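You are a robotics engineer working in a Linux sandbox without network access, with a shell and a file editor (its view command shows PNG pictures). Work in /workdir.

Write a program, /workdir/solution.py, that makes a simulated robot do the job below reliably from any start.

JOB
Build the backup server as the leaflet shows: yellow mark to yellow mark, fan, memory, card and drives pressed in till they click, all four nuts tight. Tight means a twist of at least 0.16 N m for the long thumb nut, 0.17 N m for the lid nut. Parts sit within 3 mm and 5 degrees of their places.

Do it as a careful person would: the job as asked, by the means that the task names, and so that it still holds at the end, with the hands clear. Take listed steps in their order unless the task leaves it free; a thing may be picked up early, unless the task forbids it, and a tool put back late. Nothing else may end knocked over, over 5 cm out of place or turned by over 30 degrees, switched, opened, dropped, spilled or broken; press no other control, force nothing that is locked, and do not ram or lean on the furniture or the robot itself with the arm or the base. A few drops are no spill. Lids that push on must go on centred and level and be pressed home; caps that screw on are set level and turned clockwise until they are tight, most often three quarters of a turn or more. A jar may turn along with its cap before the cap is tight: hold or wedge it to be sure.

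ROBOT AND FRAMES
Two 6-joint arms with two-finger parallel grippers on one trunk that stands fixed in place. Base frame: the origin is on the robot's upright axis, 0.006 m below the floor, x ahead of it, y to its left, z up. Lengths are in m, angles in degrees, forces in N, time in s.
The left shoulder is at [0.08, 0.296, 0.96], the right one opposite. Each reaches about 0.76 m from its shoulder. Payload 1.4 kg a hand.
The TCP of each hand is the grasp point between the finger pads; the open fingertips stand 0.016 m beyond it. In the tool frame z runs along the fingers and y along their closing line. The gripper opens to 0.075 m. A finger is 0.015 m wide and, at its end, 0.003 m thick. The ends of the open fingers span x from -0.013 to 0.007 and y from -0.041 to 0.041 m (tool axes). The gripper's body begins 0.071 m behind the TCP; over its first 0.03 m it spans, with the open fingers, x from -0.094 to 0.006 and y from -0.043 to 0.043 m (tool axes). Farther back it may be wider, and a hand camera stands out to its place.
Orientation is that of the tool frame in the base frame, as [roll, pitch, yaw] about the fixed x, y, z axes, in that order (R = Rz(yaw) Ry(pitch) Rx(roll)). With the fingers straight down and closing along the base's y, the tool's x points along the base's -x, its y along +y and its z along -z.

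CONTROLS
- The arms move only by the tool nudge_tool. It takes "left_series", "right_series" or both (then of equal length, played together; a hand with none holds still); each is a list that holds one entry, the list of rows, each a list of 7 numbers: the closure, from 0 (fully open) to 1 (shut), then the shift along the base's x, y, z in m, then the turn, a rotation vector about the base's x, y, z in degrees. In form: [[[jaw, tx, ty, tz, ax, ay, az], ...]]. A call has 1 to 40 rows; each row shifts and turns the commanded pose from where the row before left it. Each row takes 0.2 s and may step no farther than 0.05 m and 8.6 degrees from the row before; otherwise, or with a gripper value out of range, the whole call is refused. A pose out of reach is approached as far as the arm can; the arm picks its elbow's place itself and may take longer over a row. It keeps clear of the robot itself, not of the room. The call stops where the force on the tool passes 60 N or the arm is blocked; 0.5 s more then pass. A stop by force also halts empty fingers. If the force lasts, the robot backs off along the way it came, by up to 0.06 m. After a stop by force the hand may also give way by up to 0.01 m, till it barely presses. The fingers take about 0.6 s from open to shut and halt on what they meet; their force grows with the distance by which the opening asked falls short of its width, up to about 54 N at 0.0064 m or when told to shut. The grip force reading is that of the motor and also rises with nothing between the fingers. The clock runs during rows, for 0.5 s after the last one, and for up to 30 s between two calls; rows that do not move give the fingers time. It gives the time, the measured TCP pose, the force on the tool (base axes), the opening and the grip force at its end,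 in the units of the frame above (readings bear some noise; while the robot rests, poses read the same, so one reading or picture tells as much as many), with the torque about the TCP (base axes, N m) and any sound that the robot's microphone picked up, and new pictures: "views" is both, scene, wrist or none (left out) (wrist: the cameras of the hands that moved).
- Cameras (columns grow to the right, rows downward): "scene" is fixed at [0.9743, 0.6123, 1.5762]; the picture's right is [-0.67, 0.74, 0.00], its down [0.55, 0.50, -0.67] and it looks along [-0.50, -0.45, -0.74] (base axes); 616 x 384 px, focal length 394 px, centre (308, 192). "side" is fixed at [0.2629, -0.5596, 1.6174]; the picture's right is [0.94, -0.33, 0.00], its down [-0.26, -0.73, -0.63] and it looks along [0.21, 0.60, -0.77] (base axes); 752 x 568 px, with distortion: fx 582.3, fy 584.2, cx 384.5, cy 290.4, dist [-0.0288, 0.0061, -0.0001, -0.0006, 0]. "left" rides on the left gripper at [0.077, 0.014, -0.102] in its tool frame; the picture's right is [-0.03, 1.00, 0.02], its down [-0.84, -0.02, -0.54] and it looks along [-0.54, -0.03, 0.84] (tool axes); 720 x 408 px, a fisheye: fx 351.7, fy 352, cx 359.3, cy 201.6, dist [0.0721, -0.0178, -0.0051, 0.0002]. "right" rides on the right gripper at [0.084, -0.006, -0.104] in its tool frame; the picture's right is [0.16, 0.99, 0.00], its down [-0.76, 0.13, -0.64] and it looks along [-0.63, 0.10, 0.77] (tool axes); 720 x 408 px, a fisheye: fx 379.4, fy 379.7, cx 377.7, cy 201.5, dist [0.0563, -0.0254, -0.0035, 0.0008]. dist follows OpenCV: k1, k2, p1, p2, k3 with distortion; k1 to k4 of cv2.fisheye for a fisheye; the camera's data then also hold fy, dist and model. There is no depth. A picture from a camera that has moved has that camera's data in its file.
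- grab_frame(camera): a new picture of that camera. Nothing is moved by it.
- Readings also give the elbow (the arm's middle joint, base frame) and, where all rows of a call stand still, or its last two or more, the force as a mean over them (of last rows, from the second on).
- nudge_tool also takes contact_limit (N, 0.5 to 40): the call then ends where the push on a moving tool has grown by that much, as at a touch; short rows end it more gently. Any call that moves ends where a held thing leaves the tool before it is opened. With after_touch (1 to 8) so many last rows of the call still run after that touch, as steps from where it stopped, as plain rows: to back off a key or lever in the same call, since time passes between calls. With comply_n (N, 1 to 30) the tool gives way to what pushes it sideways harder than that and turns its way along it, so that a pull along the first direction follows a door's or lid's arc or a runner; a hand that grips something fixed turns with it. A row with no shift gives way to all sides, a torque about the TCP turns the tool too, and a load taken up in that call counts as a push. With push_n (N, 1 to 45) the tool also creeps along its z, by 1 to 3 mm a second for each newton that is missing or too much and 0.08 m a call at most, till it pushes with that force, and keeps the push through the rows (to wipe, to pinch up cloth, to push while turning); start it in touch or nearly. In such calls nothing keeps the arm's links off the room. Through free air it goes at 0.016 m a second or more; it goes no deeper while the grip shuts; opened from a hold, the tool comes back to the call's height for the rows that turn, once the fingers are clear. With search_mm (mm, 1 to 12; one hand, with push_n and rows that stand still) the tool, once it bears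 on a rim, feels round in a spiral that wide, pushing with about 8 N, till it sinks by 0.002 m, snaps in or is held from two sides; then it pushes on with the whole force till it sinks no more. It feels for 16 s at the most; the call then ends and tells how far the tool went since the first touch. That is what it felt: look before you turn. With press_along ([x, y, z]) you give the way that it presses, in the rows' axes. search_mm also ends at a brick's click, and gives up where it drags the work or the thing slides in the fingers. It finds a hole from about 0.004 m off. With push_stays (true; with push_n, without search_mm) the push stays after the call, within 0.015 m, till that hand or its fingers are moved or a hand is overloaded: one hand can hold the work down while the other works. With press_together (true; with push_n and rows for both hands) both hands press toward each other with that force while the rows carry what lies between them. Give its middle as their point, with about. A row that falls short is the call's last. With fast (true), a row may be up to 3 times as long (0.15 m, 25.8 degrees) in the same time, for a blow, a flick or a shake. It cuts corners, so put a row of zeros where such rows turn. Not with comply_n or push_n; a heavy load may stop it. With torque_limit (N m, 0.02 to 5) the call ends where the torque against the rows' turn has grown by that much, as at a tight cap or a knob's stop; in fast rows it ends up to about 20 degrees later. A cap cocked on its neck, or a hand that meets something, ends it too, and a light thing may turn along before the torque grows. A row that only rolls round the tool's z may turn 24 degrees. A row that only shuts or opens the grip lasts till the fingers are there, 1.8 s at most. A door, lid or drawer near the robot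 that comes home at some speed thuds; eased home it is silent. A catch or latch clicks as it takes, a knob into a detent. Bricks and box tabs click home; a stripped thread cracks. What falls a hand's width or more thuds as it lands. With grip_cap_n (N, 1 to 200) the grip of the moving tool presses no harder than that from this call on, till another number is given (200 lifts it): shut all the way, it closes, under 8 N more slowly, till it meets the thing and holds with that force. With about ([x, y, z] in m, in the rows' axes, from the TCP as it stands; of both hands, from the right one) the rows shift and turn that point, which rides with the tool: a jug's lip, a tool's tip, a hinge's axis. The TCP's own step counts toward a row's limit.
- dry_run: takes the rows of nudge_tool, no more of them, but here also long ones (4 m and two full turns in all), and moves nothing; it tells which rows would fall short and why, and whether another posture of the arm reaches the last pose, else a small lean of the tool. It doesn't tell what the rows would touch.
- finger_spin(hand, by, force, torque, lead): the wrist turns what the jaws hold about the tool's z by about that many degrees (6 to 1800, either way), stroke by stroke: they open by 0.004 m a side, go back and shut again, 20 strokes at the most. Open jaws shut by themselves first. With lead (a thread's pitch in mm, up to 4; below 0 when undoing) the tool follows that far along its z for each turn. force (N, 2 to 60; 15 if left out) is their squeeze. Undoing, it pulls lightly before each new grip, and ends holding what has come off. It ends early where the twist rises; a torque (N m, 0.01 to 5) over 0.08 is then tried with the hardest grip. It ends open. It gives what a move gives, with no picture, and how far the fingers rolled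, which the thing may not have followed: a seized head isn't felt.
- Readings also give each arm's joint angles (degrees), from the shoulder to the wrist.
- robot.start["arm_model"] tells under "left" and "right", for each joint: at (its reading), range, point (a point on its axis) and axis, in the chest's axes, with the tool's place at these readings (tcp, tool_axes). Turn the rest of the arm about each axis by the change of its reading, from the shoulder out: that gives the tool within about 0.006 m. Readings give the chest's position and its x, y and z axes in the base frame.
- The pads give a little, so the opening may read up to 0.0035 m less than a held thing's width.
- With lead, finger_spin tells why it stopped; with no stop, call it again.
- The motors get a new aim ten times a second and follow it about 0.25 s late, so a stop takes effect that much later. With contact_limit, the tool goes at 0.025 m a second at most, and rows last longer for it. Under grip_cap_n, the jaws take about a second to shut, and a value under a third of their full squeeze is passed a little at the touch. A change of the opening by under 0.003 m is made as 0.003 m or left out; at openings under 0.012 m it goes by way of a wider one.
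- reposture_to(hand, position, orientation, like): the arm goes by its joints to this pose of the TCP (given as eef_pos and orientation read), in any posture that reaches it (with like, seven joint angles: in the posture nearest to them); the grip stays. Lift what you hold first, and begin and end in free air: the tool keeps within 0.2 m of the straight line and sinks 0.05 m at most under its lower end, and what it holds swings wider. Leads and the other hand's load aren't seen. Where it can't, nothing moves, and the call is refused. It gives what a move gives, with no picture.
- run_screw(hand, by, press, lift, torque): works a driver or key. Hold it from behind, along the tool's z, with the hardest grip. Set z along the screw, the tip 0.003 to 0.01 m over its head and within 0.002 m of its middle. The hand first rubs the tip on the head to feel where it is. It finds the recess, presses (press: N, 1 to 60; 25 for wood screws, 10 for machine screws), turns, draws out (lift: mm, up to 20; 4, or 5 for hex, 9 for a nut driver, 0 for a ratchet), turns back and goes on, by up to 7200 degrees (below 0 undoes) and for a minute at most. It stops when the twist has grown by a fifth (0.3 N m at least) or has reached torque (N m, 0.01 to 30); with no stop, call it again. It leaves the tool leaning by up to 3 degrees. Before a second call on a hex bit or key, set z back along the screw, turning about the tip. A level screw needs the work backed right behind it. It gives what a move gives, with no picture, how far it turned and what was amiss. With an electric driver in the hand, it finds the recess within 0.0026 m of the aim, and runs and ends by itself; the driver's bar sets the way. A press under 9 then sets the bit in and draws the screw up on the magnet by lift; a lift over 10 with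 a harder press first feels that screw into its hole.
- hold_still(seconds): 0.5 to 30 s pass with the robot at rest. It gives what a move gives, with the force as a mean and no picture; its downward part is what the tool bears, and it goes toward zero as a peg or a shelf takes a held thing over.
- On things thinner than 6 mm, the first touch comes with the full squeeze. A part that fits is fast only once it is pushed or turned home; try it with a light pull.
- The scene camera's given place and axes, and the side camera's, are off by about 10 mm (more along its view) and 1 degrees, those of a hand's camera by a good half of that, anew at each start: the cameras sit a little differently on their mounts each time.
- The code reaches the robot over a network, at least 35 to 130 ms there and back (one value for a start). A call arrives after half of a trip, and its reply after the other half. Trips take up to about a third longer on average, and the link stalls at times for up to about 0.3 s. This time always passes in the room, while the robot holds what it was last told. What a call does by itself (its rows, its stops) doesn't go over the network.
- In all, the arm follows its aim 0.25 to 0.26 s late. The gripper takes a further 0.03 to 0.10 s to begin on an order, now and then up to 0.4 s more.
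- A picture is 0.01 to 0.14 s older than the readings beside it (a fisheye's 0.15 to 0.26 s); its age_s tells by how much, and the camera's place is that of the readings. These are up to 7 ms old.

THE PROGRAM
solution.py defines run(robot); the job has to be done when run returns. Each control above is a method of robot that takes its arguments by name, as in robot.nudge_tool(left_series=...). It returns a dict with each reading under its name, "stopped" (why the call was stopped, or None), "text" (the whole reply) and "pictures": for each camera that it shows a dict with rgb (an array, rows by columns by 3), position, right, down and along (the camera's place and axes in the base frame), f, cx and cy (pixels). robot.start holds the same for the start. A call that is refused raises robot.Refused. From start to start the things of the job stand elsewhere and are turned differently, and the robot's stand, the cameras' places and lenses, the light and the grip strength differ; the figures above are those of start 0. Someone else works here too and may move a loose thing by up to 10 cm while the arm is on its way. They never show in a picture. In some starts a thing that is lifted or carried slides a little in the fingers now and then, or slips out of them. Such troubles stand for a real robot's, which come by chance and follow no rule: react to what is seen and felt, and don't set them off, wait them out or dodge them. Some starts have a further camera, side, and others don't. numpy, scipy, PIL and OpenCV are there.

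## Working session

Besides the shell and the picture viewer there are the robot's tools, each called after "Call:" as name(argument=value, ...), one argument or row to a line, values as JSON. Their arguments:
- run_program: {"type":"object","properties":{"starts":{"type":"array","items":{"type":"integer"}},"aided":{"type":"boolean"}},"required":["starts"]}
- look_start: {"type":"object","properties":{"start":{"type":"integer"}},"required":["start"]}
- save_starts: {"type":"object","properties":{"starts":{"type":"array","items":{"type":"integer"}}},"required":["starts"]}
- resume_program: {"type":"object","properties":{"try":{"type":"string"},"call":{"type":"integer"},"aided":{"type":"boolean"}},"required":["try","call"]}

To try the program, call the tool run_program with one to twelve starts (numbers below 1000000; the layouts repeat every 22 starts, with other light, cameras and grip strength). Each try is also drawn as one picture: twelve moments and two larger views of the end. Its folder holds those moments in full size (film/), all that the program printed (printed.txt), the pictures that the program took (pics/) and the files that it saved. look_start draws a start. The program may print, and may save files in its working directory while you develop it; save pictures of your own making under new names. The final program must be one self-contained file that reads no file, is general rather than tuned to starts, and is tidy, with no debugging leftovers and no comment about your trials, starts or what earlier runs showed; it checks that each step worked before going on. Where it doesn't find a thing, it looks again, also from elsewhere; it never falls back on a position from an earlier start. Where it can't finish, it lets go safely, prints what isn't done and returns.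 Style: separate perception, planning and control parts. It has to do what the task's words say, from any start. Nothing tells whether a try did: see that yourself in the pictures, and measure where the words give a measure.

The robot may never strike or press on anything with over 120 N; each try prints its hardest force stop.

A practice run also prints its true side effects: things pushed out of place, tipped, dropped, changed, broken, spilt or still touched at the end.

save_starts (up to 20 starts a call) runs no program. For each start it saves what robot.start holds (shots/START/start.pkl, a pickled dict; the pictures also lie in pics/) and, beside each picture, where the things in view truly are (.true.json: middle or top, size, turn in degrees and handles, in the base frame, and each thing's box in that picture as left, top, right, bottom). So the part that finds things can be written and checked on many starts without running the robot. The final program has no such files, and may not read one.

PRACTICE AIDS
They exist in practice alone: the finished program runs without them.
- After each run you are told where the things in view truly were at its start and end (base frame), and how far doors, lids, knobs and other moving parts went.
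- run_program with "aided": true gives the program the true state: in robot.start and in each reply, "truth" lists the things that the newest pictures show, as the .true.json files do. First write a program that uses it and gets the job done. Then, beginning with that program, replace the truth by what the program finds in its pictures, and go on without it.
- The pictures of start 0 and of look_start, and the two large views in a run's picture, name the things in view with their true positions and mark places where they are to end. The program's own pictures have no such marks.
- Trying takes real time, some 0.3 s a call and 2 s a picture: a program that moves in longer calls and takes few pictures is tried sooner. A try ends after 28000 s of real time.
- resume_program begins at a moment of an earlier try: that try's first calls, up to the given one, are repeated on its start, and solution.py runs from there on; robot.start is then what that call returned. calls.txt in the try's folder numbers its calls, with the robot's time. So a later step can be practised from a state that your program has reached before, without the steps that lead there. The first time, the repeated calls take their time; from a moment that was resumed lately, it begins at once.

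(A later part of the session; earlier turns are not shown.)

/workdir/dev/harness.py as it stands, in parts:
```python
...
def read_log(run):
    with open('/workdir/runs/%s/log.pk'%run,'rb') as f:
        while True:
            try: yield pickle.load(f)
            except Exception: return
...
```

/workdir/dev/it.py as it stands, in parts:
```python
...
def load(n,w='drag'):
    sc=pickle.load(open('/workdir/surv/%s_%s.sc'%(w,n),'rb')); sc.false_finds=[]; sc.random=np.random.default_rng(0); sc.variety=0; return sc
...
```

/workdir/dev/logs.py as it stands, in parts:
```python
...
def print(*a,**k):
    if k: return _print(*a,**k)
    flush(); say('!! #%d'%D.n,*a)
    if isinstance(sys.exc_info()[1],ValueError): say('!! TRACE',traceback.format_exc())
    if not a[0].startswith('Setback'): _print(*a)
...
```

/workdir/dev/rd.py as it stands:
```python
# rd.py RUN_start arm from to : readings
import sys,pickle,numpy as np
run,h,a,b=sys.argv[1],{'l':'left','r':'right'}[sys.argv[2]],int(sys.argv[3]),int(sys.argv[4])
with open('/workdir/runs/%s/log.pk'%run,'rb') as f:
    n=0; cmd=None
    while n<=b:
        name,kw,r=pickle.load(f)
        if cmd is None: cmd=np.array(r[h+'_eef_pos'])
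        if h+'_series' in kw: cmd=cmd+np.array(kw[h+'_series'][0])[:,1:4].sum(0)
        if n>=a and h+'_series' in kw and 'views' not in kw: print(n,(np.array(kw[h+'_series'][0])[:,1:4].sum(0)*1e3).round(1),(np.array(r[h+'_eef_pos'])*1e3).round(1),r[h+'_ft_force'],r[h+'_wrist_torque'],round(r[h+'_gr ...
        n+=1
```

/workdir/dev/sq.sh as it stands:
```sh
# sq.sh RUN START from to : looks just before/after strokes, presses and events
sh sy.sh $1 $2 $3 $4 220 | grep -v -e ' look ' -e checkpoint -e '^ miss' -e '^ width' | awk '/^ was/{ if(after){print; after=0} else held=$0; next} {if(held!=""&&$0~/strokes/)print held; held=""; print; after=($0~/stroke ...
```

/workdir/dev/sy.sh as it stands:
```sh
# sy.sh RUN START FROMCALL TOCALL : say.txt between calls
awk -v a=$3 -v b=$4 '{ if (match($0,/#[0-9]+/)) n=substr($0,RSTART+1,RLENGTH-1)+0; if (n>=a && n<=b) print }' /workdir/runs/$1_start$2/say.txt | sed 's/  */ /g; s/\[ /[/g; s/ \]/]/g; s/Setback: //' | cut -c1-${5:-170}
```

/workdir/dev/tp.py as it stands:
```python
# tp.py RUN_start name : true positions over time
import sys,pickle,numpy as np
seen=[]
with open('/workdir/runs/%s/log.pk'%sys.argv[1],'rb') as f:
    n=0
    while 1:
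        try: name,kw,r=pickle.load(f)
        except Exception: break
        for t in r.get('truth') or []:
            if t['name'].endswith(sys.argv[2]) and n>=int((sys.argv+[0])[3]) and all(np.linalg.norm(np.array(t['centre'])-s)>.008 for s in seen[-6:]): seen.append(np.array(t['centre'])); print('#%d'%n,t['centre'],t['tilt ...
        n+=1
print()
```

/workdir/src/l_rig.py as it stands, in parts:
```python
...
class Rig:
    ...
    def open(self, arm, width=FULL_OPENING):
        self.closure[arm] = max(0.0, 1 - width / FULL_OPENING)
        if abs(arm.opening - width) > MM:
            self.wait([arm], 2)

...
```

```bash
cd /workdir; cat src/o_*.py src/p_*.py
```

```text
# =============================================================================
# Control: fitting a part into its seat
# =============================================================================

TOUCH = 3.0
WEDGED = 3.2 * MM


def offset(place=(0, 0, 0), spin=(0, 0, 0)):
    return np.r_[place, spin].astype(float)


def star_strokes(first, count, radius):
    """Aims that criss-cross a growing circle and turn a part of that radius to and fro."""
    for k in range(first, first + count):
        reach = min(1 + 0.15 * k, 3.2) * MM
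        yield offset(reach * turn(Z, 153 * k)[:3, 0], 0.4 * reach * np.sin(1.9 * k) / radius * Z)


class Fitting:
    """A part that goes with a hand, and its seat. Offsets are steps from home, in the frame's axes."""

    def __init__(self, hands, arm, part, seat, twin):
        self.hands, self.rig, self.scene = hands, hands.rig, hands.scene
        self.arm, self.part, self.seat, self.twin = arm, part, seat, twin
        self.entered = seat.entered * MM * self.scene.scale
        self.radius = norm(part.kind.model.corners[:, :2]).max()
        self.watchers = [arm]

    @property
    def depth(self):
        """The height at which the part can first touch, or the fingertips if they reach below it."""
        return self.seat.depth * MM * self.scene.scale - min(0, carry(inverse(self.part.local), BLADE_CORNERS)[:, 2].min() + MM)

    @property
    def is_fast(self):
        """Whether the part sits so fast that lifting it would lift the frame."""
        return self.seat.clicks and (self.rig.clicked or self.part.kind in ON_EDGE and self.is_below(WEDGED, 7 * MM))

    def is_below(self, height, play):
        return self.offset()[2] < height and norm(self.offset()[:2]) < play

    def offset(self):
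        return step_between(self.twin, inverse(self.scene.seat_pose(self.seat)) @ self.part.pose)

    def tool_at(self, aim, height):
        return self.scene.seat_pose(self.seat) @ shift(z=height) @ stepped(self.twin, aim) @ inverse(self.part.local)

    def miss(self, aim):
        """How far the part is beside an aim, at its worse end."""
        step = self.offset() - aim
        return norm(step[:2]) + (0 if self.part.kind.round else 0.7 * self.radius * abs(step[5]))

    def look(self):
        """Tells whether both the part and the server were seen."""
        self.part.loosen(self.arm.slip(0.15))
        self.arm.tool.loosen(doubt((1, 1, 1.6), 0.4))
        self.scene.frame.loosen(doubt((0.2, 0.2, 0), (0, 0, 0.1)))
        seen = self.rig.look(self.watchers, self.scene.landmarks() + [self.part])
        return self.part in seen and len(seen) > 1

    def post_watcher(self):
        """Brings the other hand's camera to the side of the seat."""
        skin, other = self.part.kind.model.skin, self.scene.other(self.arm)
        foot = thinned(skin[skin[:, 2] < skin[:, 2].min() + MM], self.radius / 2)
        foot = (foot + MM * (unit(foot * (1, 1, 0)) - Z)) * self.scene.scale
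        posted = self.hands.watch(other, carry(shift(z=self.depth + 5 * MM) @ self.scene.seat_pose(self.seat) @ self.twin, foot))
        self.watchers = [self.arm, other] if posted else [self.arm]

    def come_over(self):
        low = self.tool_at(offset(), self.depth + 0.01)
        self.rig.travel(self.arm, raised(self.arm, low, 0.008 + 0.1 * self.radius, 0.2))
        self.post_watcher()
        self.part.loosen(self.arm.slip(0.7))

    def hover(self, height, tolerance):
        """Holds the part that high over its seat, looking and correcting till it is seen to be there."""
        for _ in range(4):
            if not (self.look() or self.look()):
                raise Setback(f'the {self.part.kind.name} cannot be seen over its seat')
            uneven = abs(self.offset()[2] - height) + self.radius * norm(self.offset()[3:5])
            if self.miss(offset()) < tolerance and uneven < 2 * tolerance + 1.5 * MM:
                return
            self.rig.settle(self.arm, self.tool_at(offset(), height), 0.6 * tolerance, 4)

    def touch_down(self, aim, height):
        """Lowers the part till it bears lightly on what is at that height."""
        self.rig.lead({self.arm: [self.tool_at(aim, height - 2 * MM)]}, 0.003)
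        self.bear(aim, -TOUCH * Z)

    def land(self):
        self.hover(self.depth + 7 * MM + 0.05 * self.radius, 3 * MM)
        self.hover(self.depth + 2 * MM + 0.015 * self.radius, MM)
        self.touch_down(offset(), self.depth)

    def bear(self, aim, force):
        """Leads the part to an offset at its present height, where it presses with a force (the frame's axes)."""
        pose = self.tool_at(aim, self.offset()[2])
        self.rig.lead({self.arm: [pose]}, 0.004, self.scene.frame.pose[:3, :3] @ force, self.part.pose[:3, 3])

    def rub(self, strokes, until):
        """Slides the part about till it has sunk to a height, with as much drag as its friction needs."""
        drag, bias = 0.6, offset()
        for aim in strokes:
            here = self.offset()
            if here[2] < until or norm(here[:2]) > 6 * MM:
                return
            way = unit((aim - here)[:3] * (1, 1, 0))
            self.bear(aim + bias, drag * way - TOUCH * Z)
            miss = (aim - self.offset())[:3] * (1, 1, 0)
            drag = np.clip(drag + 0.15 * miss @ way / MM, 0, 3)
            bias = np.clip(bias + offset(0.3 * miss), -3 * MM, 3 * MM)

    def sink(self):
        """Takes the part, once it has entered, as far down as it goes under a light push."""
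        heights, push = [np.inf, self.offset()[2]], (2.6 if self.part.kind in THIN else 1.5) * TOUCH
        for k in range(14):
            self.bear(self.offset() * (0.7, 0.7, 0, 0, 0, 0.5), 0.5 * turn(Z, 153 * k)[:3, 0] - push * Z)
            heights.append(self.offset()[2])
            if heights[-3] - heights[-1] < 0.7 * MM:
                return

    def feel(self, low_enough):
        """Rubs the part about on the mouth of its seat, looking now and then, and tells whether it has gone in."""
        play = (4 if self.part.kind in ON_EDGE else 2.2) * MM
        for first in 0, 6, 12:
            self.rub([offset(), *star_strokes(first, 6, self.radius)], self.entered)
            if self.is_below(self.entered, 6 * MM) or self.part.kind in THIN and self.is_below(self.depth, 2 * MM):
                self.sink()
            self.look()
            if self.is_fast or self.is_below(low_enough, play):
                return True
            if not self.is_below(np.inf, 6 * MM) or self.is_below(self.entered, np.inf):
                break
        return False

    def enter(self):
        """Gets the part into its seat; where it doesn't go, lifts it and begins anew. A slot's mouth may be tight."""
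        for attempt in range(4):
            self.land()
            if self.feel(self.entered + 0.5 * MM * attempt * (self.part.kind in THIN)):
                return
            self.rig.lead({self.arm: [shift(z=self.depth + 0.014 - self.offset()[2]) @ self.arm.tool.pose]}, 0.005)
        raise Setback(f'the {self.part.kind.name} does not go into its seat')

    def centre(self, aim):
        """Lifts the part off and sets it on again till it is seen to bear where it is aimed, across its slot."""
        bias, along = offset(), offset(unit(np.array(self.seat.slot)))
        for _ in range(4):
            aim = aim * (1 - along) + along * self.offset() * self.is_below(self.entered, 4 * MM)
            if self.miss(aim) > MM:
                height = self.offset()[2]
                self.rig.settle(self.arm, self.tool_at(aim + bias, height + 3 * MM), 0.5 * MM, 4)
                self.touch_down(aim + bias, height)
                self.look()
                bias += 0.6 * (aim - self.offset()) * (1, 1, 0, 0, 0, 1)

    def straighten(self):
        """Sets the part upright in its slot, where it has room to lean."""
        bias = offset()
        for _ in range(3):
            if norm(self.offset()[3:5]) > np.radians(2):
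                self.bear(bias, -TOUCH * Z)
                self.look()
                bias -= 0.6 * np.clip(self.offset(), -0.1, 0.1) * (0, 0, 0, 1, 1, 0)

    def press(self):
        if self.hands.press_on(self.arm, carry(self.arm.tool.pose, PADS)):
            self.hands.park(self.scene.other(self.arm))
            self.hands.press_on(self.arm, carry(self.arm.tool.pose, PADS))
            self.post_watcher()
        self.part.loosen(self.arm.slip(0.6))
        self.look()

    def press_in(self):
        """Presses the part in till it clicks or stands safely; where it doesn't go, tries a little to either side."""
        across, thin = unit(np.cross(Z, self.seat.slot)), self.part.kind in THIN
        for aside in 0, 1.3, -1.3, 0, 2.2, -2.2:
            if thin and not self.is_fast:
                self.centre(offset(aside * MM * across))
                if not self.is_below(self.depth + 0.3 * MM, 4 * MM):
                    break
            if not self.rig.clicked:
                self.press()
            if thin and self.is_fast:
                self.straighten()
            if self.rig.clicked or (self.is_fast and aside < 0 if thin else self.offset()[2] < self.entered):
                return
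        raise Setback(f'the {self.part.kind.name} does not go into its slot')

    def lay(self):
        """Stands the fingertips on the rim of the seat, so that the part between them can drop in."""
        self.land()
        for _ in range(4):
            self.look()
            if norm(self.offset()[:2]) < 0.5 * MM:
                return
            self.rub([offset()] * 3, -np.inf)


# =============================================================================
# Control: running a nut down its stud
# =============================================================================

PITCH = 0.8 * MM
RUNNING_GRIP = 25
# Twists in N m as read, with the wrist's own friction: where a nut begins to resist, what it has to
# withstand bout after bout while the fingers slip round it, and what it has to withstand but once.
SNUG, FIRM, TIGHT = 0.16, 0.22, 0.36


class Spanner:
    """A hand that turns a nut clockwise, stroke by stroke. Its angles count about the stud."""

    def __init__(self, hands, nut, seat):
        self.hands, self.rig, self.scene = hands, hands.rig, hands.scene
        self.nut, self.seat = nut, seat
        self.hold, self.angles = widest_stroke(self.scene, nut, seat)
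        self.arm = self.hold.arm
        self.height = self.seen_height()

    def seen_height(self):
        return (inverse(self.scene.seat_pose(self.seat)) @ self.nut.pose)[2, 3]

    def tool_at(self, angles):
        return self.scene.seat_pose(self.seat) @ shift(z=max(self.height, 0)) @ turn(Z, angles) @ self.hold.pose

    def twist(self, angles, **options):
        """Turns through the angles, bearing down a little, and gives the twist (N m) that is left against it."""
        self.rig.lead({self.arm: self.tool_at(angles)}, 0.04, -1.5 * Z, self.arm.tool.pose[:3, 3], **options)
        return self.arm.torque[2]

    def grip(self, force):
        self.rig.shut(self.arm, force)
        if abs(self.arm.opening - self.hold.width) > 4.5 * MM:
            raise Setback(f'the fingers have missed the {self.nut.kind.name}')

    def swing_back(self, angles):
        self.rig.open(self.arm, self.hold.width + PICK_SPREAD)
        self.rig.lead({self.arm: self.tool_at(angles)}, 0.04, fast=True)
        self.rig.settle(self.arm, self.tool_at(self.angles[0]), 1.5 * MM, 2)

    def stroke(self):
        """Grips lightly, turns as far as the hand can, and lets go. Gives the twist that was met."""
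        self.grip(RUNNING_GRIP)
        met = self.twist(self.angles[1:], fast=True)
        self.height -= 0.8 * PITCH * np.ptp(self.angles) / 360
        self.swing_back(self.angles[::-1])
        return met

    def come_on(self):
        self.hands.park(self.scene.other(self.arm))
        self.rig.travel(self.arm, self.tool_at(self.angles[0]) @ shift(z=-APPROACH), self.hold.width + PICK_SPREAD)
        self.rig.look([self.arm], self.scene.landmarks() + [self.nut])
        self.height = self.seen_height()
        for back in 0.7 * APPROACH, 0:
            self.rig.settle(self.arm, self.tool_at(self.angles[0]) @ shift(z=-back), MM, 2)

    def bout(self):
        """Twists a little at a time with the hardest grip, while the nut is neither loose nor tight. Gives the twist met."""
        self.grip(FULL_GRIP)
        met = []
        for angle in np.unique(np.minimum((3, 5, 8, 12, 20, 30, 45, 60), np.ptp(self.angles))):
            met.append(self.twist(self.angles[:1] - angle))
            if sum(met[-2:]) > 2 * TIGHT or len(met) > 3 and max(met[-2:]) < SNUG:
                break
        self.swing_back(self.angles[0] - np.linspace(angle, 0, 3))
        return np.mean(met[-2:])

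    def run_down(self):
        """Turns the nut till it is tight, or has had many more turns than its stud calls for."""
        self.come_on()
        snug, bouts, tight = self.height < 3 * MM, [], False
        for _ in range(30 + int(2 * self.seat.depth * MM / PITCH * 360 / np.ptp(self.angles))):
            bouts = bouts + [self.bout()] if snug else []
            snug = (max(bouts[-2:]) if snug else self.stroke()) > SNUG
            tight = bool(bouts) and (bouts[-1] > TIGHT or len(bouts) > 6 and np.mean(bouts[-5:]) > FIRM or len(bouts) > 15)
            if tight:
                break
        self.hands.withdraw(self.arm)
        return tight
```

```bash
cd /workdir/dev; sh sq.sh 018 89 236 400 | cut -c1-220 | head -90
```

```text
 #304 nudge_tool stopped in row 1 (right hand): the held thing left the tool; the commanded pose is now the measured one | 
!! #304 stopped in row 1 (right hand): the held thing left the tool.
!! #314 the fingers have missed the long thumb nut.
* survey #335 scale 0.967
 twist 210 T 0.04>0.17 lag [-1.4 1.5 -2.5 -0.1 -0.2 1.5] h 5.4 grip 23.2 t 638.4
 twist 0 T -0.04>0.23 lag [-0.6 -0.6 -0.5 0.1 0.2 1.6] h 5.0 grip 60.3 t 647.1
 twist 0 T 0.23>0.27 lag [-0.5 -0.3 -0.4 0.2 0.1 1.7] h 5.0 grip 60.1 t 647.9
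 twist 0 T 0.27>0.20 lag [-0.3 0.6 -0.4 0.2 0.3 1.4] h 5.0 grip 60.4 t 648.7
 twist 0 T 0.20>0.32 lag [-0.6 1.5 -0.1 0.4 0.1 1.7] h 5.0 grip 60.2 t 649.5
 twist 0 T 0.32>0.34 lag [-1.7 -0.1 -0.4 0.4 0.1 1.6] h 5.0 grip 59.8 t 650.3
 twist 0 T 0.34>0.24 lag [-1.8 0.7 -1. 0.3 0.2 1.6] h 5.0 grip 59.9 t 651.3
 twist 0 T 0.24>0.23 lag [-1.5 0.9 -1. 0.4 0.1 1.8] h 5.0 grip 60.5 t 652.3
 twist 0 T 0.23>0.35 lag [-2. 0.5 -1.3 0.5 -0.1 1.6] h 5.0 grip 59.8 t 653.3
 twist 0 T 0.00>0.24 lag [-0.7 0.3 -0.2 -0. 0.1 1.8] h 5.0 grip 59.8 t 659.2
 twist 0 T 0.24>0.21 lag [-1.1 0.1 0.1 0.1 0.3 1.9] h 5.0 grip 59.3 t 660.0
 twist 0 T 0.21>0.21 lag [-1.1 -0.4 0.1 0.2 0.3 1.9] h 5.0 grip 59.9 t 660.8
 twist 0 T 0.21>0.19 lag [0.1 0.6 0.1 0.3 0.1 1.7] h 5.0 grip 60.2 t 661.6
 twist 0 T 0.19>0.13 lag [-0.8 -0.7 -0.2 0.3 0.1 1.5] h 5.0 grip 60.3 t 662.5
 twist 0 T 0.13>0.26 lag [-0.8 0.4 -0.4 0.3 0.1 1.7] h 5.0 grip 60.0 t 663.5
 twist 0 T 0.26>0.31 lag [0.6 6.3 -0.6 1.4 -0.2 2.7] h 5.0 grip 59.7 t 664.6
 twist 0 T 0.31>0.42 lag [0.2 8. -0.7 1.8 -0.5 3.3] h 5.0 grip 60.1 t 665.6
!! #374 the long thumb nut has not stayed in its seat.
* pick #377 nut l(lean 10 off 1 wedge 0) slant 11
 in hand [-0.9 -0. -1.6 -0.3 -0.9 -1.2]
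 vantage True el 35 d 0.33 apart 93 cpu 0.5
!! #398 the long thumb nut cannot be seen over its seat.
```

```bash
cd /workdir/dev; cat sq.sh sy.sh; python tp.py 018_start89 'frame' | head -30; grep -n '' ../runs/018_start89/say.txt | sed -n '/STEP 2 long/,/#314/p' | cut -c1-170 | grep -v 'look\|was \[' | head -70
```

```text
# sq.sh RUN START from to : looks just before/after strokes, presses and events
sh sy.sh $1 $2 $3 $4 220 | grep -v -e ' look ' -e checkpoint -e '^ miss' -e '^ width' | awk '/^ was/{ if(after){print; after=0} else held=$0; next} {if(held!=""&&$0~/strokes/)print held; held=""; print; after=($0~/strokes|pressed/)}' | sed 's/ was \[[^]]* \([^ ]*\)\] est/ z\1 est/'
# sy.sh RUN START FROMCALL TOCALL : say.txt between calls
awk -v a=$3 -v b=$4 '{ if (match($0,/#[0-9]+/)) n=substr($0,RSTART+1,RLENGTH-1)+0; if (n>=a && n<=b) print }' /workdir/runs/$1_start$2/say.txt | sed 's/  */ /g; s/\[ /[/g; s/ \]/]/g; s/Setback: //' | cut -c1-${5:-170}
#0 [0.588, -0.006, 0.797] 0; #60 [0.404, -0.03, 0.797] 0; #294 [0.415, -0.022, 0.797] 0; #304 [0.406, -0.022, 0.797] 0; #356 [0.415, -0.032, 0.797] 0; #364 [0.416, -0.041, 0.797] 0; #395 [0.392, -0.05, 0.8] 1; #399 [0.381, -0.051, 0.815] 8; #404 [0.453, 0.309, 0.823] 5; #407 [0.46, 0.314, 0.821] 9; #428 [0.441, 0.314, 0.827] 7; #430 [0.454, 0.026, 0.8] 2; #435 [0.45, 0.019, 0.801] 2; #440 [0.434, 0.027, 0.817] 8; #444 [0.44, 0.024, 0.806] 4; #449 [0.448, 0.023, 0.808] 2; #469 [0.449, 0.023, 0.832] 4; #474 [0.464, 0.321, 0.819] 2; #477 [0.447, 0.329, 0.815] 4; #516 [0.435, 0.044, 0.803] 2; #520 [0.434, 0.047, 0.816] 4; #528 [0.442, 0.051, 0.831] 10; #534 [0.53, 0.358, 0.824] 4; #537 [0.548, 0.337, 0.822] 8; #543 [0.546, 0.325, 0.818] 9; #841 [0.521, 0.272, 0.807] 1; #845 [0.507, 0.27, 0.807] 1; #849 [0.477, 0.262, 0.806] 1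; #1278 [0.316, 0.19, 0.798] 6; 
85:* STEP 2 long thumb nut
86:* pick #184 nut r(lean 0 off 0 wedge 0) slant 1
89:  miss [-0.2 -0.3 -0.6  0.2  0.2  0.1]
90:  width 15.7/17.3 60.1
92:  in hand [ 0.9 -0.4 -0.7  0.5 -0.1  0.1]
93:  vantage True el 35 d 0.33 apart 83 cpu 0.7
94:== checkpoint ov2 call 199 t 357.5 cpu 60
105:     strokes 5 z 10.0 7.1 3.2 2.7 2.7
109:* => nut est 0.1 3.4 0.4 true [-0.3  0.4  5.4 87.   0. ] click False
111:     twist 210 T 0.03>0.12 lag [-0.8  0.2 -4.1 -0.   1.1  0.8] h 3.5 grip 22.7 t 404.4
112:     twist 210 T -0.02>0.09 lag [-1.   0.4 -0.6  0.5  0.6  0.5] h 3.1 grip 23.1 t 416.6
113:     twist 210 T 0.01>0.07 lag [-1.7  1.   0.4  0.3  0.6  0.9] h 2.7 grip 23.2 t 427.5
114:     twist 210 T -0.01>0.09 lag [-1.3  0.8 -1.4  0.4  0.7  0.7] h 2.3 grip 22.9 t 438.1
115:     twist 210 T 0.01>0.05 lag [-0.2 -0.2 -0.4  0.3  0.6  0.9] h 1.9 grip 23.4 t 450.7
116:     twist 210 T 0.03>0.10 lag [-1.7  3.2 -0.8  0.4  0.9  1.1] h 1.5 grip 23.4 t 462.7
117:     twist 210 T 0.00>0.10 lag [-0.8  0.6 -0.6  0.1  0.5  0.8] h 1.1 grip 23.2 t 473.3
118:     twist 210 T -0.02>0.07 lag [-0.2 -0.7 -2.2  0.   1.2  0.5] h 0.7 grip 22.6 t 485.1
119:     twist 210 T 0.05>0.06 lag [-1.3  1.4  1.   0.4  0.3  0.9] h 0.3 grip 22.5 t 497.4
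120:     twist 210 T 0.02>0.11 lag [-1.2  1.   1.   0.4  0.2  1.1] h -0.1 grip 22.7 t 508.8
121:     twist 210 T 0.03>0.20 lag [-4.8  1.6 -2.3  0.1  1.2  2. ] h -0.5 grip 24.5 t 519.5
122:     twist 0 T -0.02>0.18 lag [-1.3  0.2  1.6 -0.2  0.4  1.1] h -0.9 grip 60.3 t 528.3
123:     twist 0 T 0.18>0.28 lag [-0.8  0.   1.4 -0.2  0.4  1.4] h -0.9 grip 60.1 t 529.0
124:     twist 0 T 0.28>0.33 lag [-0.8 -0.   1.5 -0.1  0.5  1.6] h -0.9 grip 59.9 t 529.8
125:     twist 0 T 0.33>0.38 lag [-0.5 -0.5  1.4 -0.1  0.5  1.7] h -0.9 grip 59.8 t 530.6
126:     twist 0 T 0.38>0.27 lag [1.1 1.  1.9 0.1 0.2 1.8] h -0.9 grip 59.7 t 531.4
127:     twist 0 T 0.27>0.29 lag [ 1.2  1.8  1.6  0.4 -0.1  2.5] h -0.9 grip 59.9 t 532.4
128:     twist 0 T 0.29>0.30 lag [ 1.6  7.9  1.4  1.2 -0.3  2.9] h -0.9 grip 60.0 t 533.4
129:     twist 0 T 0.30>0.35 lag [ 0.6  8.3  1.1  1.4 -0.4  2.4] h -0.9 grip 60.0 t 534.6
130:     twist 0 T -0.01>0.14 lag [ 2.6  3.5  2.   0.8 -1.   1.6] h -0.9 grip 60.0 t 541.2
131:     twist 0 T 0.14>0.22 lag [ 2.6  3.5  2.1  0.8 -0.9  1.9] h -0.9 grip 60.3 t 542.0
132:     twist 0 T 0.22>0.17 lag [ 1.4  3.   1.7  0.9 -0.8  1.9] h -0.9 grip 60.8 t 542.7
133:   #304 nudge_tool stopped in row 1 (right hand): the held thing left the tool; the commanded pose is now the measured one | 
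134:!! #304 Setback: stopped in row 1 (right hand): the held thing left the tool.
136:!! #314 Setback: the fingers have missed the long thumb nut.
```

```bash
cd /workdir/dev; cat tp.py; python - <<'E'
from harness import *
L=read_log('018_start89')
for n,(a) in enumerate(L):
    pass
print(type(L[0]), len(L))
E
python rd.py 018_start89 r 284 305 | cut -c1-200
```

```text
# tp.py RUN_start name : true positions over time
import sys,pickle,numpy as np
seen=[]
with open('/workdir/runs/%s/log.pk'%sys.argv[1],'rb') as f:
    n=0
    while 1:
        try: name,kw,r=pickle.load(f)
        except Exception: break
        for t in r.get('truth') or []:
            if t['name'].endswith(sys.argv[2]) and n>=int((sys.argv+[0])[3]) and all(np.linalg.norm(np.array(t['centre'])-s)>.008 for s in seen[-6:]): seen.append(np.array(t['centre'])); print('#%d'%n,t['centre'],t['tilt'],end='; ')
        n+=1
print()
284 [3.3 1.4 4.2] [406.7 -61.7 813. ] [6.0, 6.0, -1.7] [0.0, 0.1, -0.05] 33.6
285 [ 0.9 -1.6 -0.1] [407.7 -63.6 811.8] [-1.7, 0.6, 0.0] [-0.05, 0.05, -0.06] 33.6
286 [ 1.5 -0.6  1.7] [408.7 -62.2 815.2] [-2.5, -2.0, 0.0] [0.02, -0.03, 0.01] 33.6
287 [0. 0. 0.] [407.9 -63.5 815.3] [-1.3, -1.4, 0.2] [-0.28, 0.0, -0.02] 16.1
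288 [-2.6 -3.2 -6.1] [407.8 -63.8 815.2] [-2.6, -1.4, 1.6] [-0.18, 0.1, 0.18] 16.1
289 [0.3 0.2 0.1] [407.6 -63.  815.1] [-0.2, 0.1, 3.8] [-0.17, 0.17, 0.28] 16.1
290 [-0.9  1.3  0.2] [407.4 -62.8 815.3] [-5.9, -5.9, 0.6] [0.06, -0.18, 0.33] 16.1
291 [-0.1  0.2  0.2] [408.2 -63.9 815.4] [-7.9, -6.8, 2.6] [0.03, -0.11, 0.38] 16.1
292 [-0.2 -0.1  0.4] [409.3 -61.7 816.3] [0.8, 1.0, 2.2] [-0.24, 0.21, 0.27] 16.1
293 [0.1 0.  0.5] [409.3 -60.7 816.3] [-4.7, -4.0, 0.6] [-0.17, 0.31, 0.29] 16.1
294 [ 0.9 -1.3  0.7] [410.3 -55.6 816.7] [-4.4, -2.2, 0.9] [-0.11, 0.17, 0.3] 16.1
295 [0.1 0.2 0.6] [409.5 -55.7 816.9] [-9.6, -4.2, 0.5] [0.07, -0.26, 0.35] 16.1
296 [0. 0. 0.] [407.3 -62.6 813.5] [-2.7, -2.1, 0.6] [0.09, -0.04, 0.06] 33.3
297 [2.1 2.3 1.8] [417.6 -62.3 815.3] [5.3, 3.7, 0.9] [-0.01, -0.04, -0.06] 33.3
298 [-0.4  0.  -0.1] [417.3 -62.5 815. ] [3.7, 3.0, -1.1] [0.01, -0.08, -0.06] 33.3
299 [-9.3 -0.1 -1.3] [414.1 -61.5 815.4] [5.1, 3.4, -0.3] [-0.02, -0.09, -0.02] 33.3
300 [0. 0. 0.] [412.2 -58.3 815.5] [2.8, 1.1, 1.3] [0.2, -0.02, -0.01] 15.0
301 [-5.  -1.9 -5.1] [411.1 -58.7 815.5] [4.1, 2.3, 0.9] [0.03, 0.0, 0.14] 15.0
302 [ 0.2 -0.2  0.2] [410.8 -58.9 815.5] [-1.8, -2.6, 1.7] [0.1, -0.08, 0.22] 15.0
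303 [0.  0.1 0.2] [409.6 -59.4 815.2] [-2.3, -2.8, 2.3] [0.1, -0.08, 0.17] 14.3
304 [0.1 0.1 0.3] [409.8 -62.6 817.7] [-0.6, -0.3, 0.7] [-0.03, -0.05, -0.01] 0.0Traceback (most recent call last):
  File "<stdin>", line 1, in <module>
  File "/workdir/dev/harness.py", line 2, in <module>
    PART_KINDS=tuple(s.kind for s in SEATS)
                                     ^^^^^
NameError: name 'SEATS' is not defined
```

```bash
cd /workdir/dev; cat harness.py | head -70; sh sy.sh 018 89 364 398 | cut -c1-200
```

```text
# dev harness: logging robot, aided acquisition, checkpoints
PART_KINDS=tuple(s.kind for s in SEATS)
import pickle,time,traceback,copyreg,sys,types
_mod=types.ModuleType('sol'); _mod.__dict__.update({k:v for k,v in globals().items() if isinstance(v,type)}); sys.modules['sol']=_mod
for _k,_v in list(globals().items()):
    if isinstance(_v,type) and _v.__module__ in(__name__,'builtins','sol') and _k==_v.__name__: _v.__module__='sol'
def _kind(n): return [v for v in globals().values() if isinstance(v,Kind) and v.name==n][0]
_kind.__module__='sol'; _mod._kind=_kind
Kind.__reduce__=lambda s:(_kind,(s.name,))
class D: truth=[]; n=0; t=0; quiet=False
def say(*a):
    with open('say.txt','a') as f: print(*a,file=f)
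class LogRobot:
    def __init__(s,robot):
        s.robot=robot; s.start=robot.start; s.Refused=robot.Refused; s.f=open('log.pk','wb'); s.note('start',{},robot.start)
    def note(s,name,kw,r):
        pickle.dump((name,kw,r),s.f); s.f.flush(); D.t=r.get('t',D.t); D.last=r
        if r.get('truth'): D.truth=r['truth']+[t for t in D.truth if sum(o['name']==t['name'] for o in r['truth'])<sum(k.name==t['name'] for k in PART_KINDS+(FRAME,))+(t['name'].endswith('board')) and not any(o['name']==t['name'] and norm(np.array(o['centre'])-t['centre'])<.012 for o in r['truth'])]
    def __getattr__(s,name):
        def f(**kw):
            r=getattr(s.robot,name)(**kw); D.n+=1; s.note(name,kw,r)
            ex=[l for l in r['text'].split('\n') if not l.startswith(('t:','left_','right_','left joints allow','right joints allow','chest','stops so far','stopped'))]
            if (ex or r.get('stopped')) and name!='grab_frame': say('   #%d'%D.n,name,r.get('stopped'),'|',' / '.join(ex)[:400])
            return r
        return f
def true_rel(scene,th):
    """true middle of a thing in the frame's axes (nominal mm), yaw, tilt"""
    f=[t for t in D.truth if t['name']=='server frame'][0]; s0=f['size'][0]/.26
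    t=min((t for t in D.truth if t['name']==th.kind.name),key=lambda t:norm(th.middle-t['centre']))
    p=carry(inverse(true_poses(f,FRAME,s0)[0]),t['centre'])/s0
    return np.r_[(p-turn(Z,t['yaw']-f['yaw'])[:3,:3]@th.kind.model.middle)*1000,wrapped(t['yaw']-f['yaw']),t['tilt']]
def checkpoint(obj,name):
    pickle.dump((obj,D.truth),open('ck_%s_%d.pkl'%(name,D.n),'wb')); say('== checkpoint',name,'call',D.n,'t',D.t,'cpu %.0f'%time.process_time())
Rig.__getstate__=lambda s:{k:v for k,v in s.__dict__.items() if k!='robot'}
def read_log(run):
    with open('/workdir/runs/%s/log.pk'%run,'rb') as f:
        while True:
            try: yield pickle.load(f)
            except Exception: return
class FakeRobot:
    """kinematics only"""
    class Refused(Exception): pass
    def __init__(s,scene):
        s.p={a.name:a.reading.copy() for a in scene.arms}; s.w={a.name:a.opening for a in scene.arms}; s.t=0; s.start=s.reply()
    def reply(s):
        from scipy.spatial.transform import Rotation as Ro
        r=dict(t=s.t,stopped=None,text='t:',pictures={})
        for h,p in s.p.items(): r.update({h+'_eef_pos':p[:3,3].tolist(),h+'_orientation':Ro.from_matrix(p[:3,:3]).as_euler('xyz',degrees=True),h+'_grip_width':s.w[h],h+'_ft_force':[0,0,0],h+'_mean force':[0,0,0],h+'_wrist_torque':[0,0,0],h+'_gripper_force':0})
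        return r
    def nudge_tool(s,**kw):
        k=3 if kw.get('fast') else 1
        for h in s.p:
            for row in kw.get(h+'_series',[[]])[0]:
                row=np.array(row); assert norm(row[1:4])<=.05*k and norm(row[4:])<=8.6*k and 0<=row[0]<=1,row
                s.p[h]=stepped(s.p[h],np.r_[row[1:4],np.radians(row[4:])]); s.w[h]=max(.075*(1-row[0]),getattr(D,'width',.01)*(row[0]==1)); s.t+=.2
        s.t+=.6; return s.reply()
    def finger_spin(s,**kw): return s.reply()
def restore(path):
    j,D.truth=pickle.load(open(glob.glob('/workdir/runs/'+path)[0],'rb')); return j
def scene_at(run,n):
    sc=pickle.load(open('/workdir/runs/%s/sc_%d.pkl'%(run,n),'rb'))
    for a in sc.arms:
        if not hasattr(a.linkage,'tilt'): a.linkage.tilt=Numbers(sc.belief,[0,0],[.01,.01]); a.linkage.slack=np.zeros(6)
    return sc
def looks(run,lo,hi):
    for k,(nm,kw,r) in enumerate(read_log(run)):
        if k>hi: return
        if r.get('truth'): D.truth=r['truth']+[t for t in D.truth if all(o['name']!=t['name'] for o in r['truth'])]
        if k>=lo and os.path.exists('/workdir/runs/%s/sc_%d.pkl'%(run,k)):
            sc=scene_at(run,k); yield k,sc,[Sight(sc,a,r['pictures'][a.name]) for a in sc.arms if a.name in r['pictures']]
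 #374 look r:nut 0.72/95 d9.0 MISS frame MISS sink
!! #374 the long thumb nut has not stayed in its seat.
* pick #377 nut l(lean 10 off 1 wedge 0) slant 11
 #380 look l:nut 0.93/96 d2.4 MISS frame
 #386 look l:nut 0.89/101 d0.7
 miss [0.2 0.4 -2.3 -0. 0.1 0.1]
 width 15.7/17.3 59.5
 #394 look l:nut 0.78/87 d7.0
 in hand [-0.9 -0. -1.6 -0.3 -0.9 -1.2]
 vantage True el 35 d 0.33 apart 93 cpu 0.5
== checkpoint ov2 call 396 t 712.5 cpu 80
 #397 look l:nut 0.70/57 d2.3 r:nut 0.55/22 d9.0 MISS frame MISS sink
 was [-15.3 -6. 4.5] est [-17.2 -5.4 11.2 -2. -2.2 -0.7] true [0.3 0.3 1.2 -84. 1.]
 #398 look l:nut 0.76/68 d2.8 r:nut 0.71/39 d7.1 MISS frame MISS sink
 was [-17.2 -5.4 11.2] est [-18. -5.8 16.3 -3. -6.6 -3.5] true [0.3 -0.1 1.2 -85. 1.]
!! #398 the long thumb nut cannot be seen over its seat.
```

```bash
cd /workdir/dev; cat > ty.py <<'E'
# ty.py RUN_start name : true yaw over time
import sys,pickle,numpy as np
last=None
with open('/workdir/runs/%s/log.pk'%sys.argv[1],'rb') as f:
    n=0
    while 1:
        try: name,kw,r=pickle.load(f)
        except Exception: break
        for t in r.get('truth') or []:
            if t['name'].endswith(sys.argv[2]) and (last is None or abs(t['yaw']-last)>1.5): last=t['yaw']; print('#%d'%n,t['yaw'],end='; ')
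        n+=1
print()
E
for s in 88 89 91 94 97 98 99 100 104 105; do echo -n "$s: "; python ty.py 018_start$s frame | cut -c1-330; done;  grep -E '^(\*|!!)' ../runs/018_start88/say.txt | sed -n '/STEP 7/,$p' | cut -c1-170 | head -50
```

```text
88: #0 -67.0; #63 -90.0; #296 -92.0; #316 -96.0; #446 -100.0; #457 -115.0; #463 -117.0; #464 -119.0; #465 -125.0; #466 -132.0; #467 -144.0; #468 -157.0; #473 -160.0; #474 -162.0; #475 -166.0; #476 -174.0; #477 178.0; #478 164.0; #646 131.0; #647 129.0; #881 157.0; 
89: #0 -92.0; #60 -90.0; #282 -98.0; #291 -100.0; #292 -102.0; #293 -104.0; #294 -112.0; #295 -118.0; #304 -120.0; #352 -124.0; #353 -127.0; #354 -135.0; #355 -144.0; #356 -158.0; #357 -173.0; #363 -175.0; #364 -178.0; #365 178.0; #366 170.0; #367 161.0; #368 156.0; #395 77.0; #399 75.0; #404 -145.0; #430 153.0; #434 150.0; #468 148
91: #0 -68.0; #61 -78.0; #62 -82.0; #63 -84.0; 
94: #0 -9.0; #37 -4.0; 
97: #0 95.0; 
98: #0 24.0; #63 4.0; #912 -17.0; #913 -38.0; #914 -41.0; #942 -61.0; #943 -63.0; #969 -91.0; #970 -93.0; #1131 -52.0; #1132 -48.0; #1159 -11.0; #1160 -9.0; #1161 -7.0; #1186 18.0; #1187 30.0; #1214 37.0; #1215 40.0; 
99: #0 -84.0; #58 -87.0; #59 -89.0; 
100: #0 169.0; #62 -173.0; #281 -178.0; #294 -180.0; #295 179.0; #296 177.0; #393 175.0; #394 172.0; #395 161.0; #402 158.0; #599 156.0; 
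104: #0 9.0; #110 36.0; #111 42.0; #112 44.0; #138 74.0; #139 85.0; 
105: #0 -86.0; #88 -88.0; #89 -91.0; #849 -180.0; #862 180.0; #1726 -149.0; #1727 -146.0; #1755 -114.0; #1756 -99.0; 
* STEP 7 network card
* pick #807 card r(lean 30 off 4 wedge 0) slant 30
* => card est 0.3 0.7 0.6 true [0.9 0.8 0.8 0.  1. ] click True
* slid #891 frame [  0.39   0.12 127.38] [  0.4    0.12 157.38] off [ 0.  2. -1.]
* slid #908 board [  0.52  -0.14 -75.38] [   0.44   -0.12 -105.38] off [3. 1. 1.]
* STEP 8 backup drive
* pick #908 drive r(lean 20 off 4 wedge 0) slant 20
* => drive est 0.3 0.7 0.4 true [  -0.3    1.     0.2 -180.     0. ] click True
* STEP 9 backup drive
* pick #969 drive r(lean 30 off 6 wedge 0) slant 30
* => drive est 0.3 1.0 0.2 true [   0.2    0.6    0.2 -179.     0. ] click True
* STEP 5 memory module
* => modul est 0.4 0.4 2.7 true [-0.4 -0.8  1.1  0.   2. ] click True
* STEP 6 memory module
* => modul est 0.2 0.1 0.6 true [ 0.2 -0.4  1.1  0.   0. ] click True
* STEP 7 network card
* => card est 0.3 0.7 10.8 true [-5.  -0.6  0.8  0.  11. ] click True
!! #1032 Setback: the left arm cannot reach that far.
!! #1035 Setback: the left arm cannot reach that far.
* survey #1056 scale 0.921
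!! #1057 Setback: the left arm cannot reach that far.
!! #1059 Setback: the left arm cannot reach that far.
* slid #1079 board [   0.44   -0.12 -104.2 ] [  0.52  -0.14 -75.38] off [-5. -4. -1.]
* STEP 10 server lid
* pick #1079 lid l(lean 10 off 2 wedge 0) slant 10
* => lid est 0.8 -0.3 0.4 true [0.  0.  0.4 1.  0. ] click False
* STEP 11 lid nut
* pick #1124 nut l(lean 0 off 0 wedge 0) slant 2
* => nut est 0.4 3.1 5.0 true [  -0.7   -0.2    3.5 -160.     0. ] click False
* => nut est 0.1 -0.3 1.0 true [ -0.8   1.3  -0.8 -36.    0. ] click False
* STEP 12 lid nut
* pick #1210 nut l(lean 30 off 3 wedge 0) slant 30
!! #1212 Setback: the lid nut is no longer where it was.
* survey #1233 scale 0.921
* pick #1233 nut l(lean 40 off 4 wedge 0) slant 40
* => nut est 0.6 2.9 1.1 true [ -0.7   0.8   3.5 -91.    0. ] click False
* => nut est 0.3 1.0 0.2 true [ 0.3  1.2 -0.8 39.   0. ] click False
!! #1333 Not done: network card.
```

```bash
cd /workdir/dev; cat tw.py; python tw.py 018 | cut -c1-330
```

```text
import re,sys,glob
for f in sorted(glob.glob('/workdir/runs/%s_start*/say.txt'%sys.argv[1])):
    o=''; last=None
    for l in open(f):
        m=re.search(r'twist (\d+) T \S+>(\S+) .* h (\S+) grip (\S+)',l)
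        if l.startswith('* STEP') and 'nut' in l: o+='\n %s: '%l.split()[2]; last=None
        if m:
            a,T,h=int(m[1]),round(100*float(m[2])),m[3]
            if last is None: o+='[%d h%s]'%(a,h)
            o+=(' %d'%T if a else ('(g%.0f '%float(m[4]) if last!=0 else ',')+'%d'%T); last=a
        elif 'left the tool' in l: o+=' LEFT'; last=None
        elif l.startswith('* => nut'): v=l.split('true')[1].replace('[',' ').replace(']',' ').split(); o+=' <z%s y%s>'%(v[2],v[3]); last=None
    print(f.split('/')[-2],o)
018_start100 
 2:  <z4.5 y-44.>[210 h3.3] 12 6 6 4 5 9 9 6 15 LEFT LEFT[0 h2.6](g50 14,22,24,31,41,34 <z-0.5 y8.>
 3:  <z4.5 y140.>[210 h3.6] 8 4 8 7 5 12 11 33(g50 27,22,21,25,28,35,31,32,23,26,30,40,39 <z0.5 y105.> LEFT LEFT
 11:  <z3.2 y-94.>[210 h3.4] 10 8 6 9 12 6 7 48(g50 39,34 <z-0.7 y-69.>
 12:  <z3.2 y52.>[0 h2.6](g50 8,7,6,11 6 6 8 30(g50 1,7,5,10 12 9 21(g50 7,5,5,4 9 11 10 26(g50 34,47 <z-0.7 y77.>
018_start104  LEFT LEFT LEFT LEFT
 11:  <z3.3 y-160.>[0 h1.0](g50 10,7,3,8 7 8 7 9 6 7 24(g51 32,37,58 <z0.4 y124.>
 12: 
018_start105 
 2:  <z5.5 y12.>[210 h4.1] 11 8 4 9 6 9 7 7 8 6 27(g50 19,24,29,33,46 <z0.6 y161.>
 3:  <z5.5 y11.>[210 h4.2] 8 5 7 11 5 10 8 9 25(g50 24,22,29,25,30,31,34,35,20,23,28,30,34,30,34,43 <z0.6 y61.>
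018_start88 
 2:  <z5.2 y41.>[195 h3.8] 6 9 5 8 7 9 4 5 8 6 5 18(g54 12,13,13,14 LEFT LEFT[195 h3.7] 23(g54 27,25,29,38,36 <z-0.2 y2.>
 3:  <z5.2 y-162.>[210 h4.1] 6 11 8 3 7 7 5 6 10 26(g54 14,21,23,24,27,25,26,33,17,24,33,35,30,28,37,30,20,29,27,34,34,27,28,27,18,20,26,23,22,21,33,45 <z0.9 y-3.>
 11:  <z3.5 y-160.>[210 h3.1] 7 7 7 6 7 5 7 20(g54 27,35,36,51 <z-0.8 y-36.>
 12:  <z3.5 y-91.>[150 h3.2] 6 9 8 -1 16 9 9 9 10 24(g54 18,22,23,21,34,47 <z-0.8 y39.>
018_start89 
 2:  <z5.4 y87.>[210 h3.5] 12 9 7 9 5 10 10 7 6 11 20(g60 18,28,33,38,27,29,30,35,14,22,17 LEFT LEFT[210 h5.4] 17(g60 23,27,20,32,34,24,23,35,24,21,21,19,13,26,31,42
 3: 
018_start91 
 2:  <z4.2 y-98.>[0 h2.6](g51 8,10,6,9 7 12 10 6 4 8 11 10 22(g51 22,17,22,19,19,22,24,33,16,23,25,20,26,25,34,23,25,31,20,23,18,29,31,30,31,28,28,39,35 <z-0.1 y41.>
 3:  <z4.2 y-21.>[210 h3.1] 9 9 10 8 3 9 15 25(g51 19,18,27,25,23,21,26,27,26,18,28,26,31,24,39,37 <z1. y53.>
 11:  <z2.9 y-129.>[0 h1.4](g50 3,3,7,11 13 10 8 8 11 8 24(g51 35,29,32,30,50 <z-0.3 y-28.>
 12:  <z2.9 y-79.>[0 h1.6](g51 6,8,6,-1 10 7 9 7 7 8 19(g51 25,23,18,20,39,37 <z-0.3 y29.>
018_start94 
 2:  <z4.3 y-139.>[0 h3.0](g56 8,2,5,10 9 7 10 9 10 7 8 11 LEFT LEFT[0 h2.6](g56 19,17,17,22,23,21,33,38,22,21,24,35,40 <z0.2 y64.>
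 3:  <z4.3 y-31.>[0 h2.9](g56 6,5,4,5 7 8 7 7 10 10 15 12 11 20(g56 16,20,21,20,27,26,29,27,20,21,22,23,24,26,34,30,27,29,21,24,35,28,35,41 <z1.3 y54.>
 11:  <z2.9 y86.>[0 h0.7](g56 4,0,8,8 6 4 8 6 8 8 5 5 20(g56 39,44 <z-0.1 y-82.>
 12:  <z2.9 y-82.>[210 h3.1] 4 5 7 8 8 20(g56 18,24,31,34,47 <z-0.1 y104.>
018_start97 
 2:  <z6.3 y-31.>[210 h4.6] 8 7 5 8 11 10 -1 9 8 6 7 6 20(g52 16,13,16,24,21,16,29,28,12,18,16,23,26,25,19,26,10,17,17,24,33,14,34,20,20,30,22,21,29,25,37,24,28,24,24,22,23,29,27,30,27,32,26,30,39,17,23,30,25,15,31,25,35,26,26,35 <z0.9 y32.>
 3:  <z6.3 y-61.>[210 h4.3] 6 12 5 8 8 4 7 7 8 4 14 22(g52 15,15,22,28,28,25,25,27,14,20,25,26,30,32,29,29,16,18,28,24,27,29,37,19,32,27,23,35,23,22,35,33,23,19,24,26,37,30,24,30,13,15,26,26,29,37,20,21,20,13,18,17,30,27,28,23 <z0.9 y-86.>
 11:  <z3.5 y100.>[0 h1.2](g52 4,6,8,5 11 7 9 7 6 18(g51 18,16,16,17,28,40,37 <z0.3 y153.>
 12:  <z3.5 y-53.>[0 h0.4](g52 8,9,5,7 9 8 9 9 4 6 21(g52 25,24,38,36 <z0.3 y9.>
018_start98 
 2:  <z6.5 y-155.>[150 h4.7] 8 10 9 4 10 8 6 8 7 6 10 7 4 4 7 24(g55 23,16,31,30,33,34,23,34,16,24,24,25,24,36,38 <z0.6 y-137.>
 3:  <z6.5 y157.>[210 h4.3] 9 7 10 5 7 5 7 5 15 16 18(g55 19,19,26,25,20,28,31,27,12,27,21,20,25,27,29,30,17,23,24,30,32,35,38 <z1.6 y112.>
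 11:  <z3.4 y123.>[0 h2.8](g55 -4,8,7,7 7 6 11 8 4 3 9 24(g55 28,29,38,38 <z0.4 y7.>
 12:  <z3.4 y-88.>[0 h2.7](g55 9,8,6,7 6 8 6 6 0 6 7 1 6 21(g55 28,25,38,34,16,35,41 <z0.4 y155.>
018_start99 
 2:  <z5.3 y-180.>[210 h3.0] 6 6 6 4 5 8 7 9 7 18(g54 15,14,15,16,28,21,23,24,13,11,16,33,26,30,28,25,15,21,21,22,30,25,32,25,23,25,31,36,20,32,31,39,33,33,29,29,34,15,30,36,24,23,29,34,39 <z0. y78.>
 3:  <z5.3 y-17.>[210 h3.3] 9 3 8 8 9 8 6 16 LEFT LEFT[0 h2.8](g54 17,14,25,22,24,23,30,31,25,23,27,28,31,34,41 <z1.1 y-113.>
 11:  <z3.2 y177.>[0 h1.8](g54 10,7,5,4 6 -6 10 6 3 7 5 17(g54 20,21,37,41 <z0.1 y-39.>
 12:  <z3.2 y-23.>[0 h1.5](g54 7,7,3,3 6 9 8 7 9 4 10 13 11 18(g54 22,18,22,30,38,33,51 <z0.1 y116.>
```

```bash
cd /workdir; cat runs/018_start88/printed.txt | tail -20; ls runs/018_start88 | grep -v -e '^ck_' -e '^sc_' -e '^o_'
```

```text
Not done: network card.
calls.txt
film
film.png
log.pk
pics
printed.txt
rub.txt
say.txt
solution.py
```

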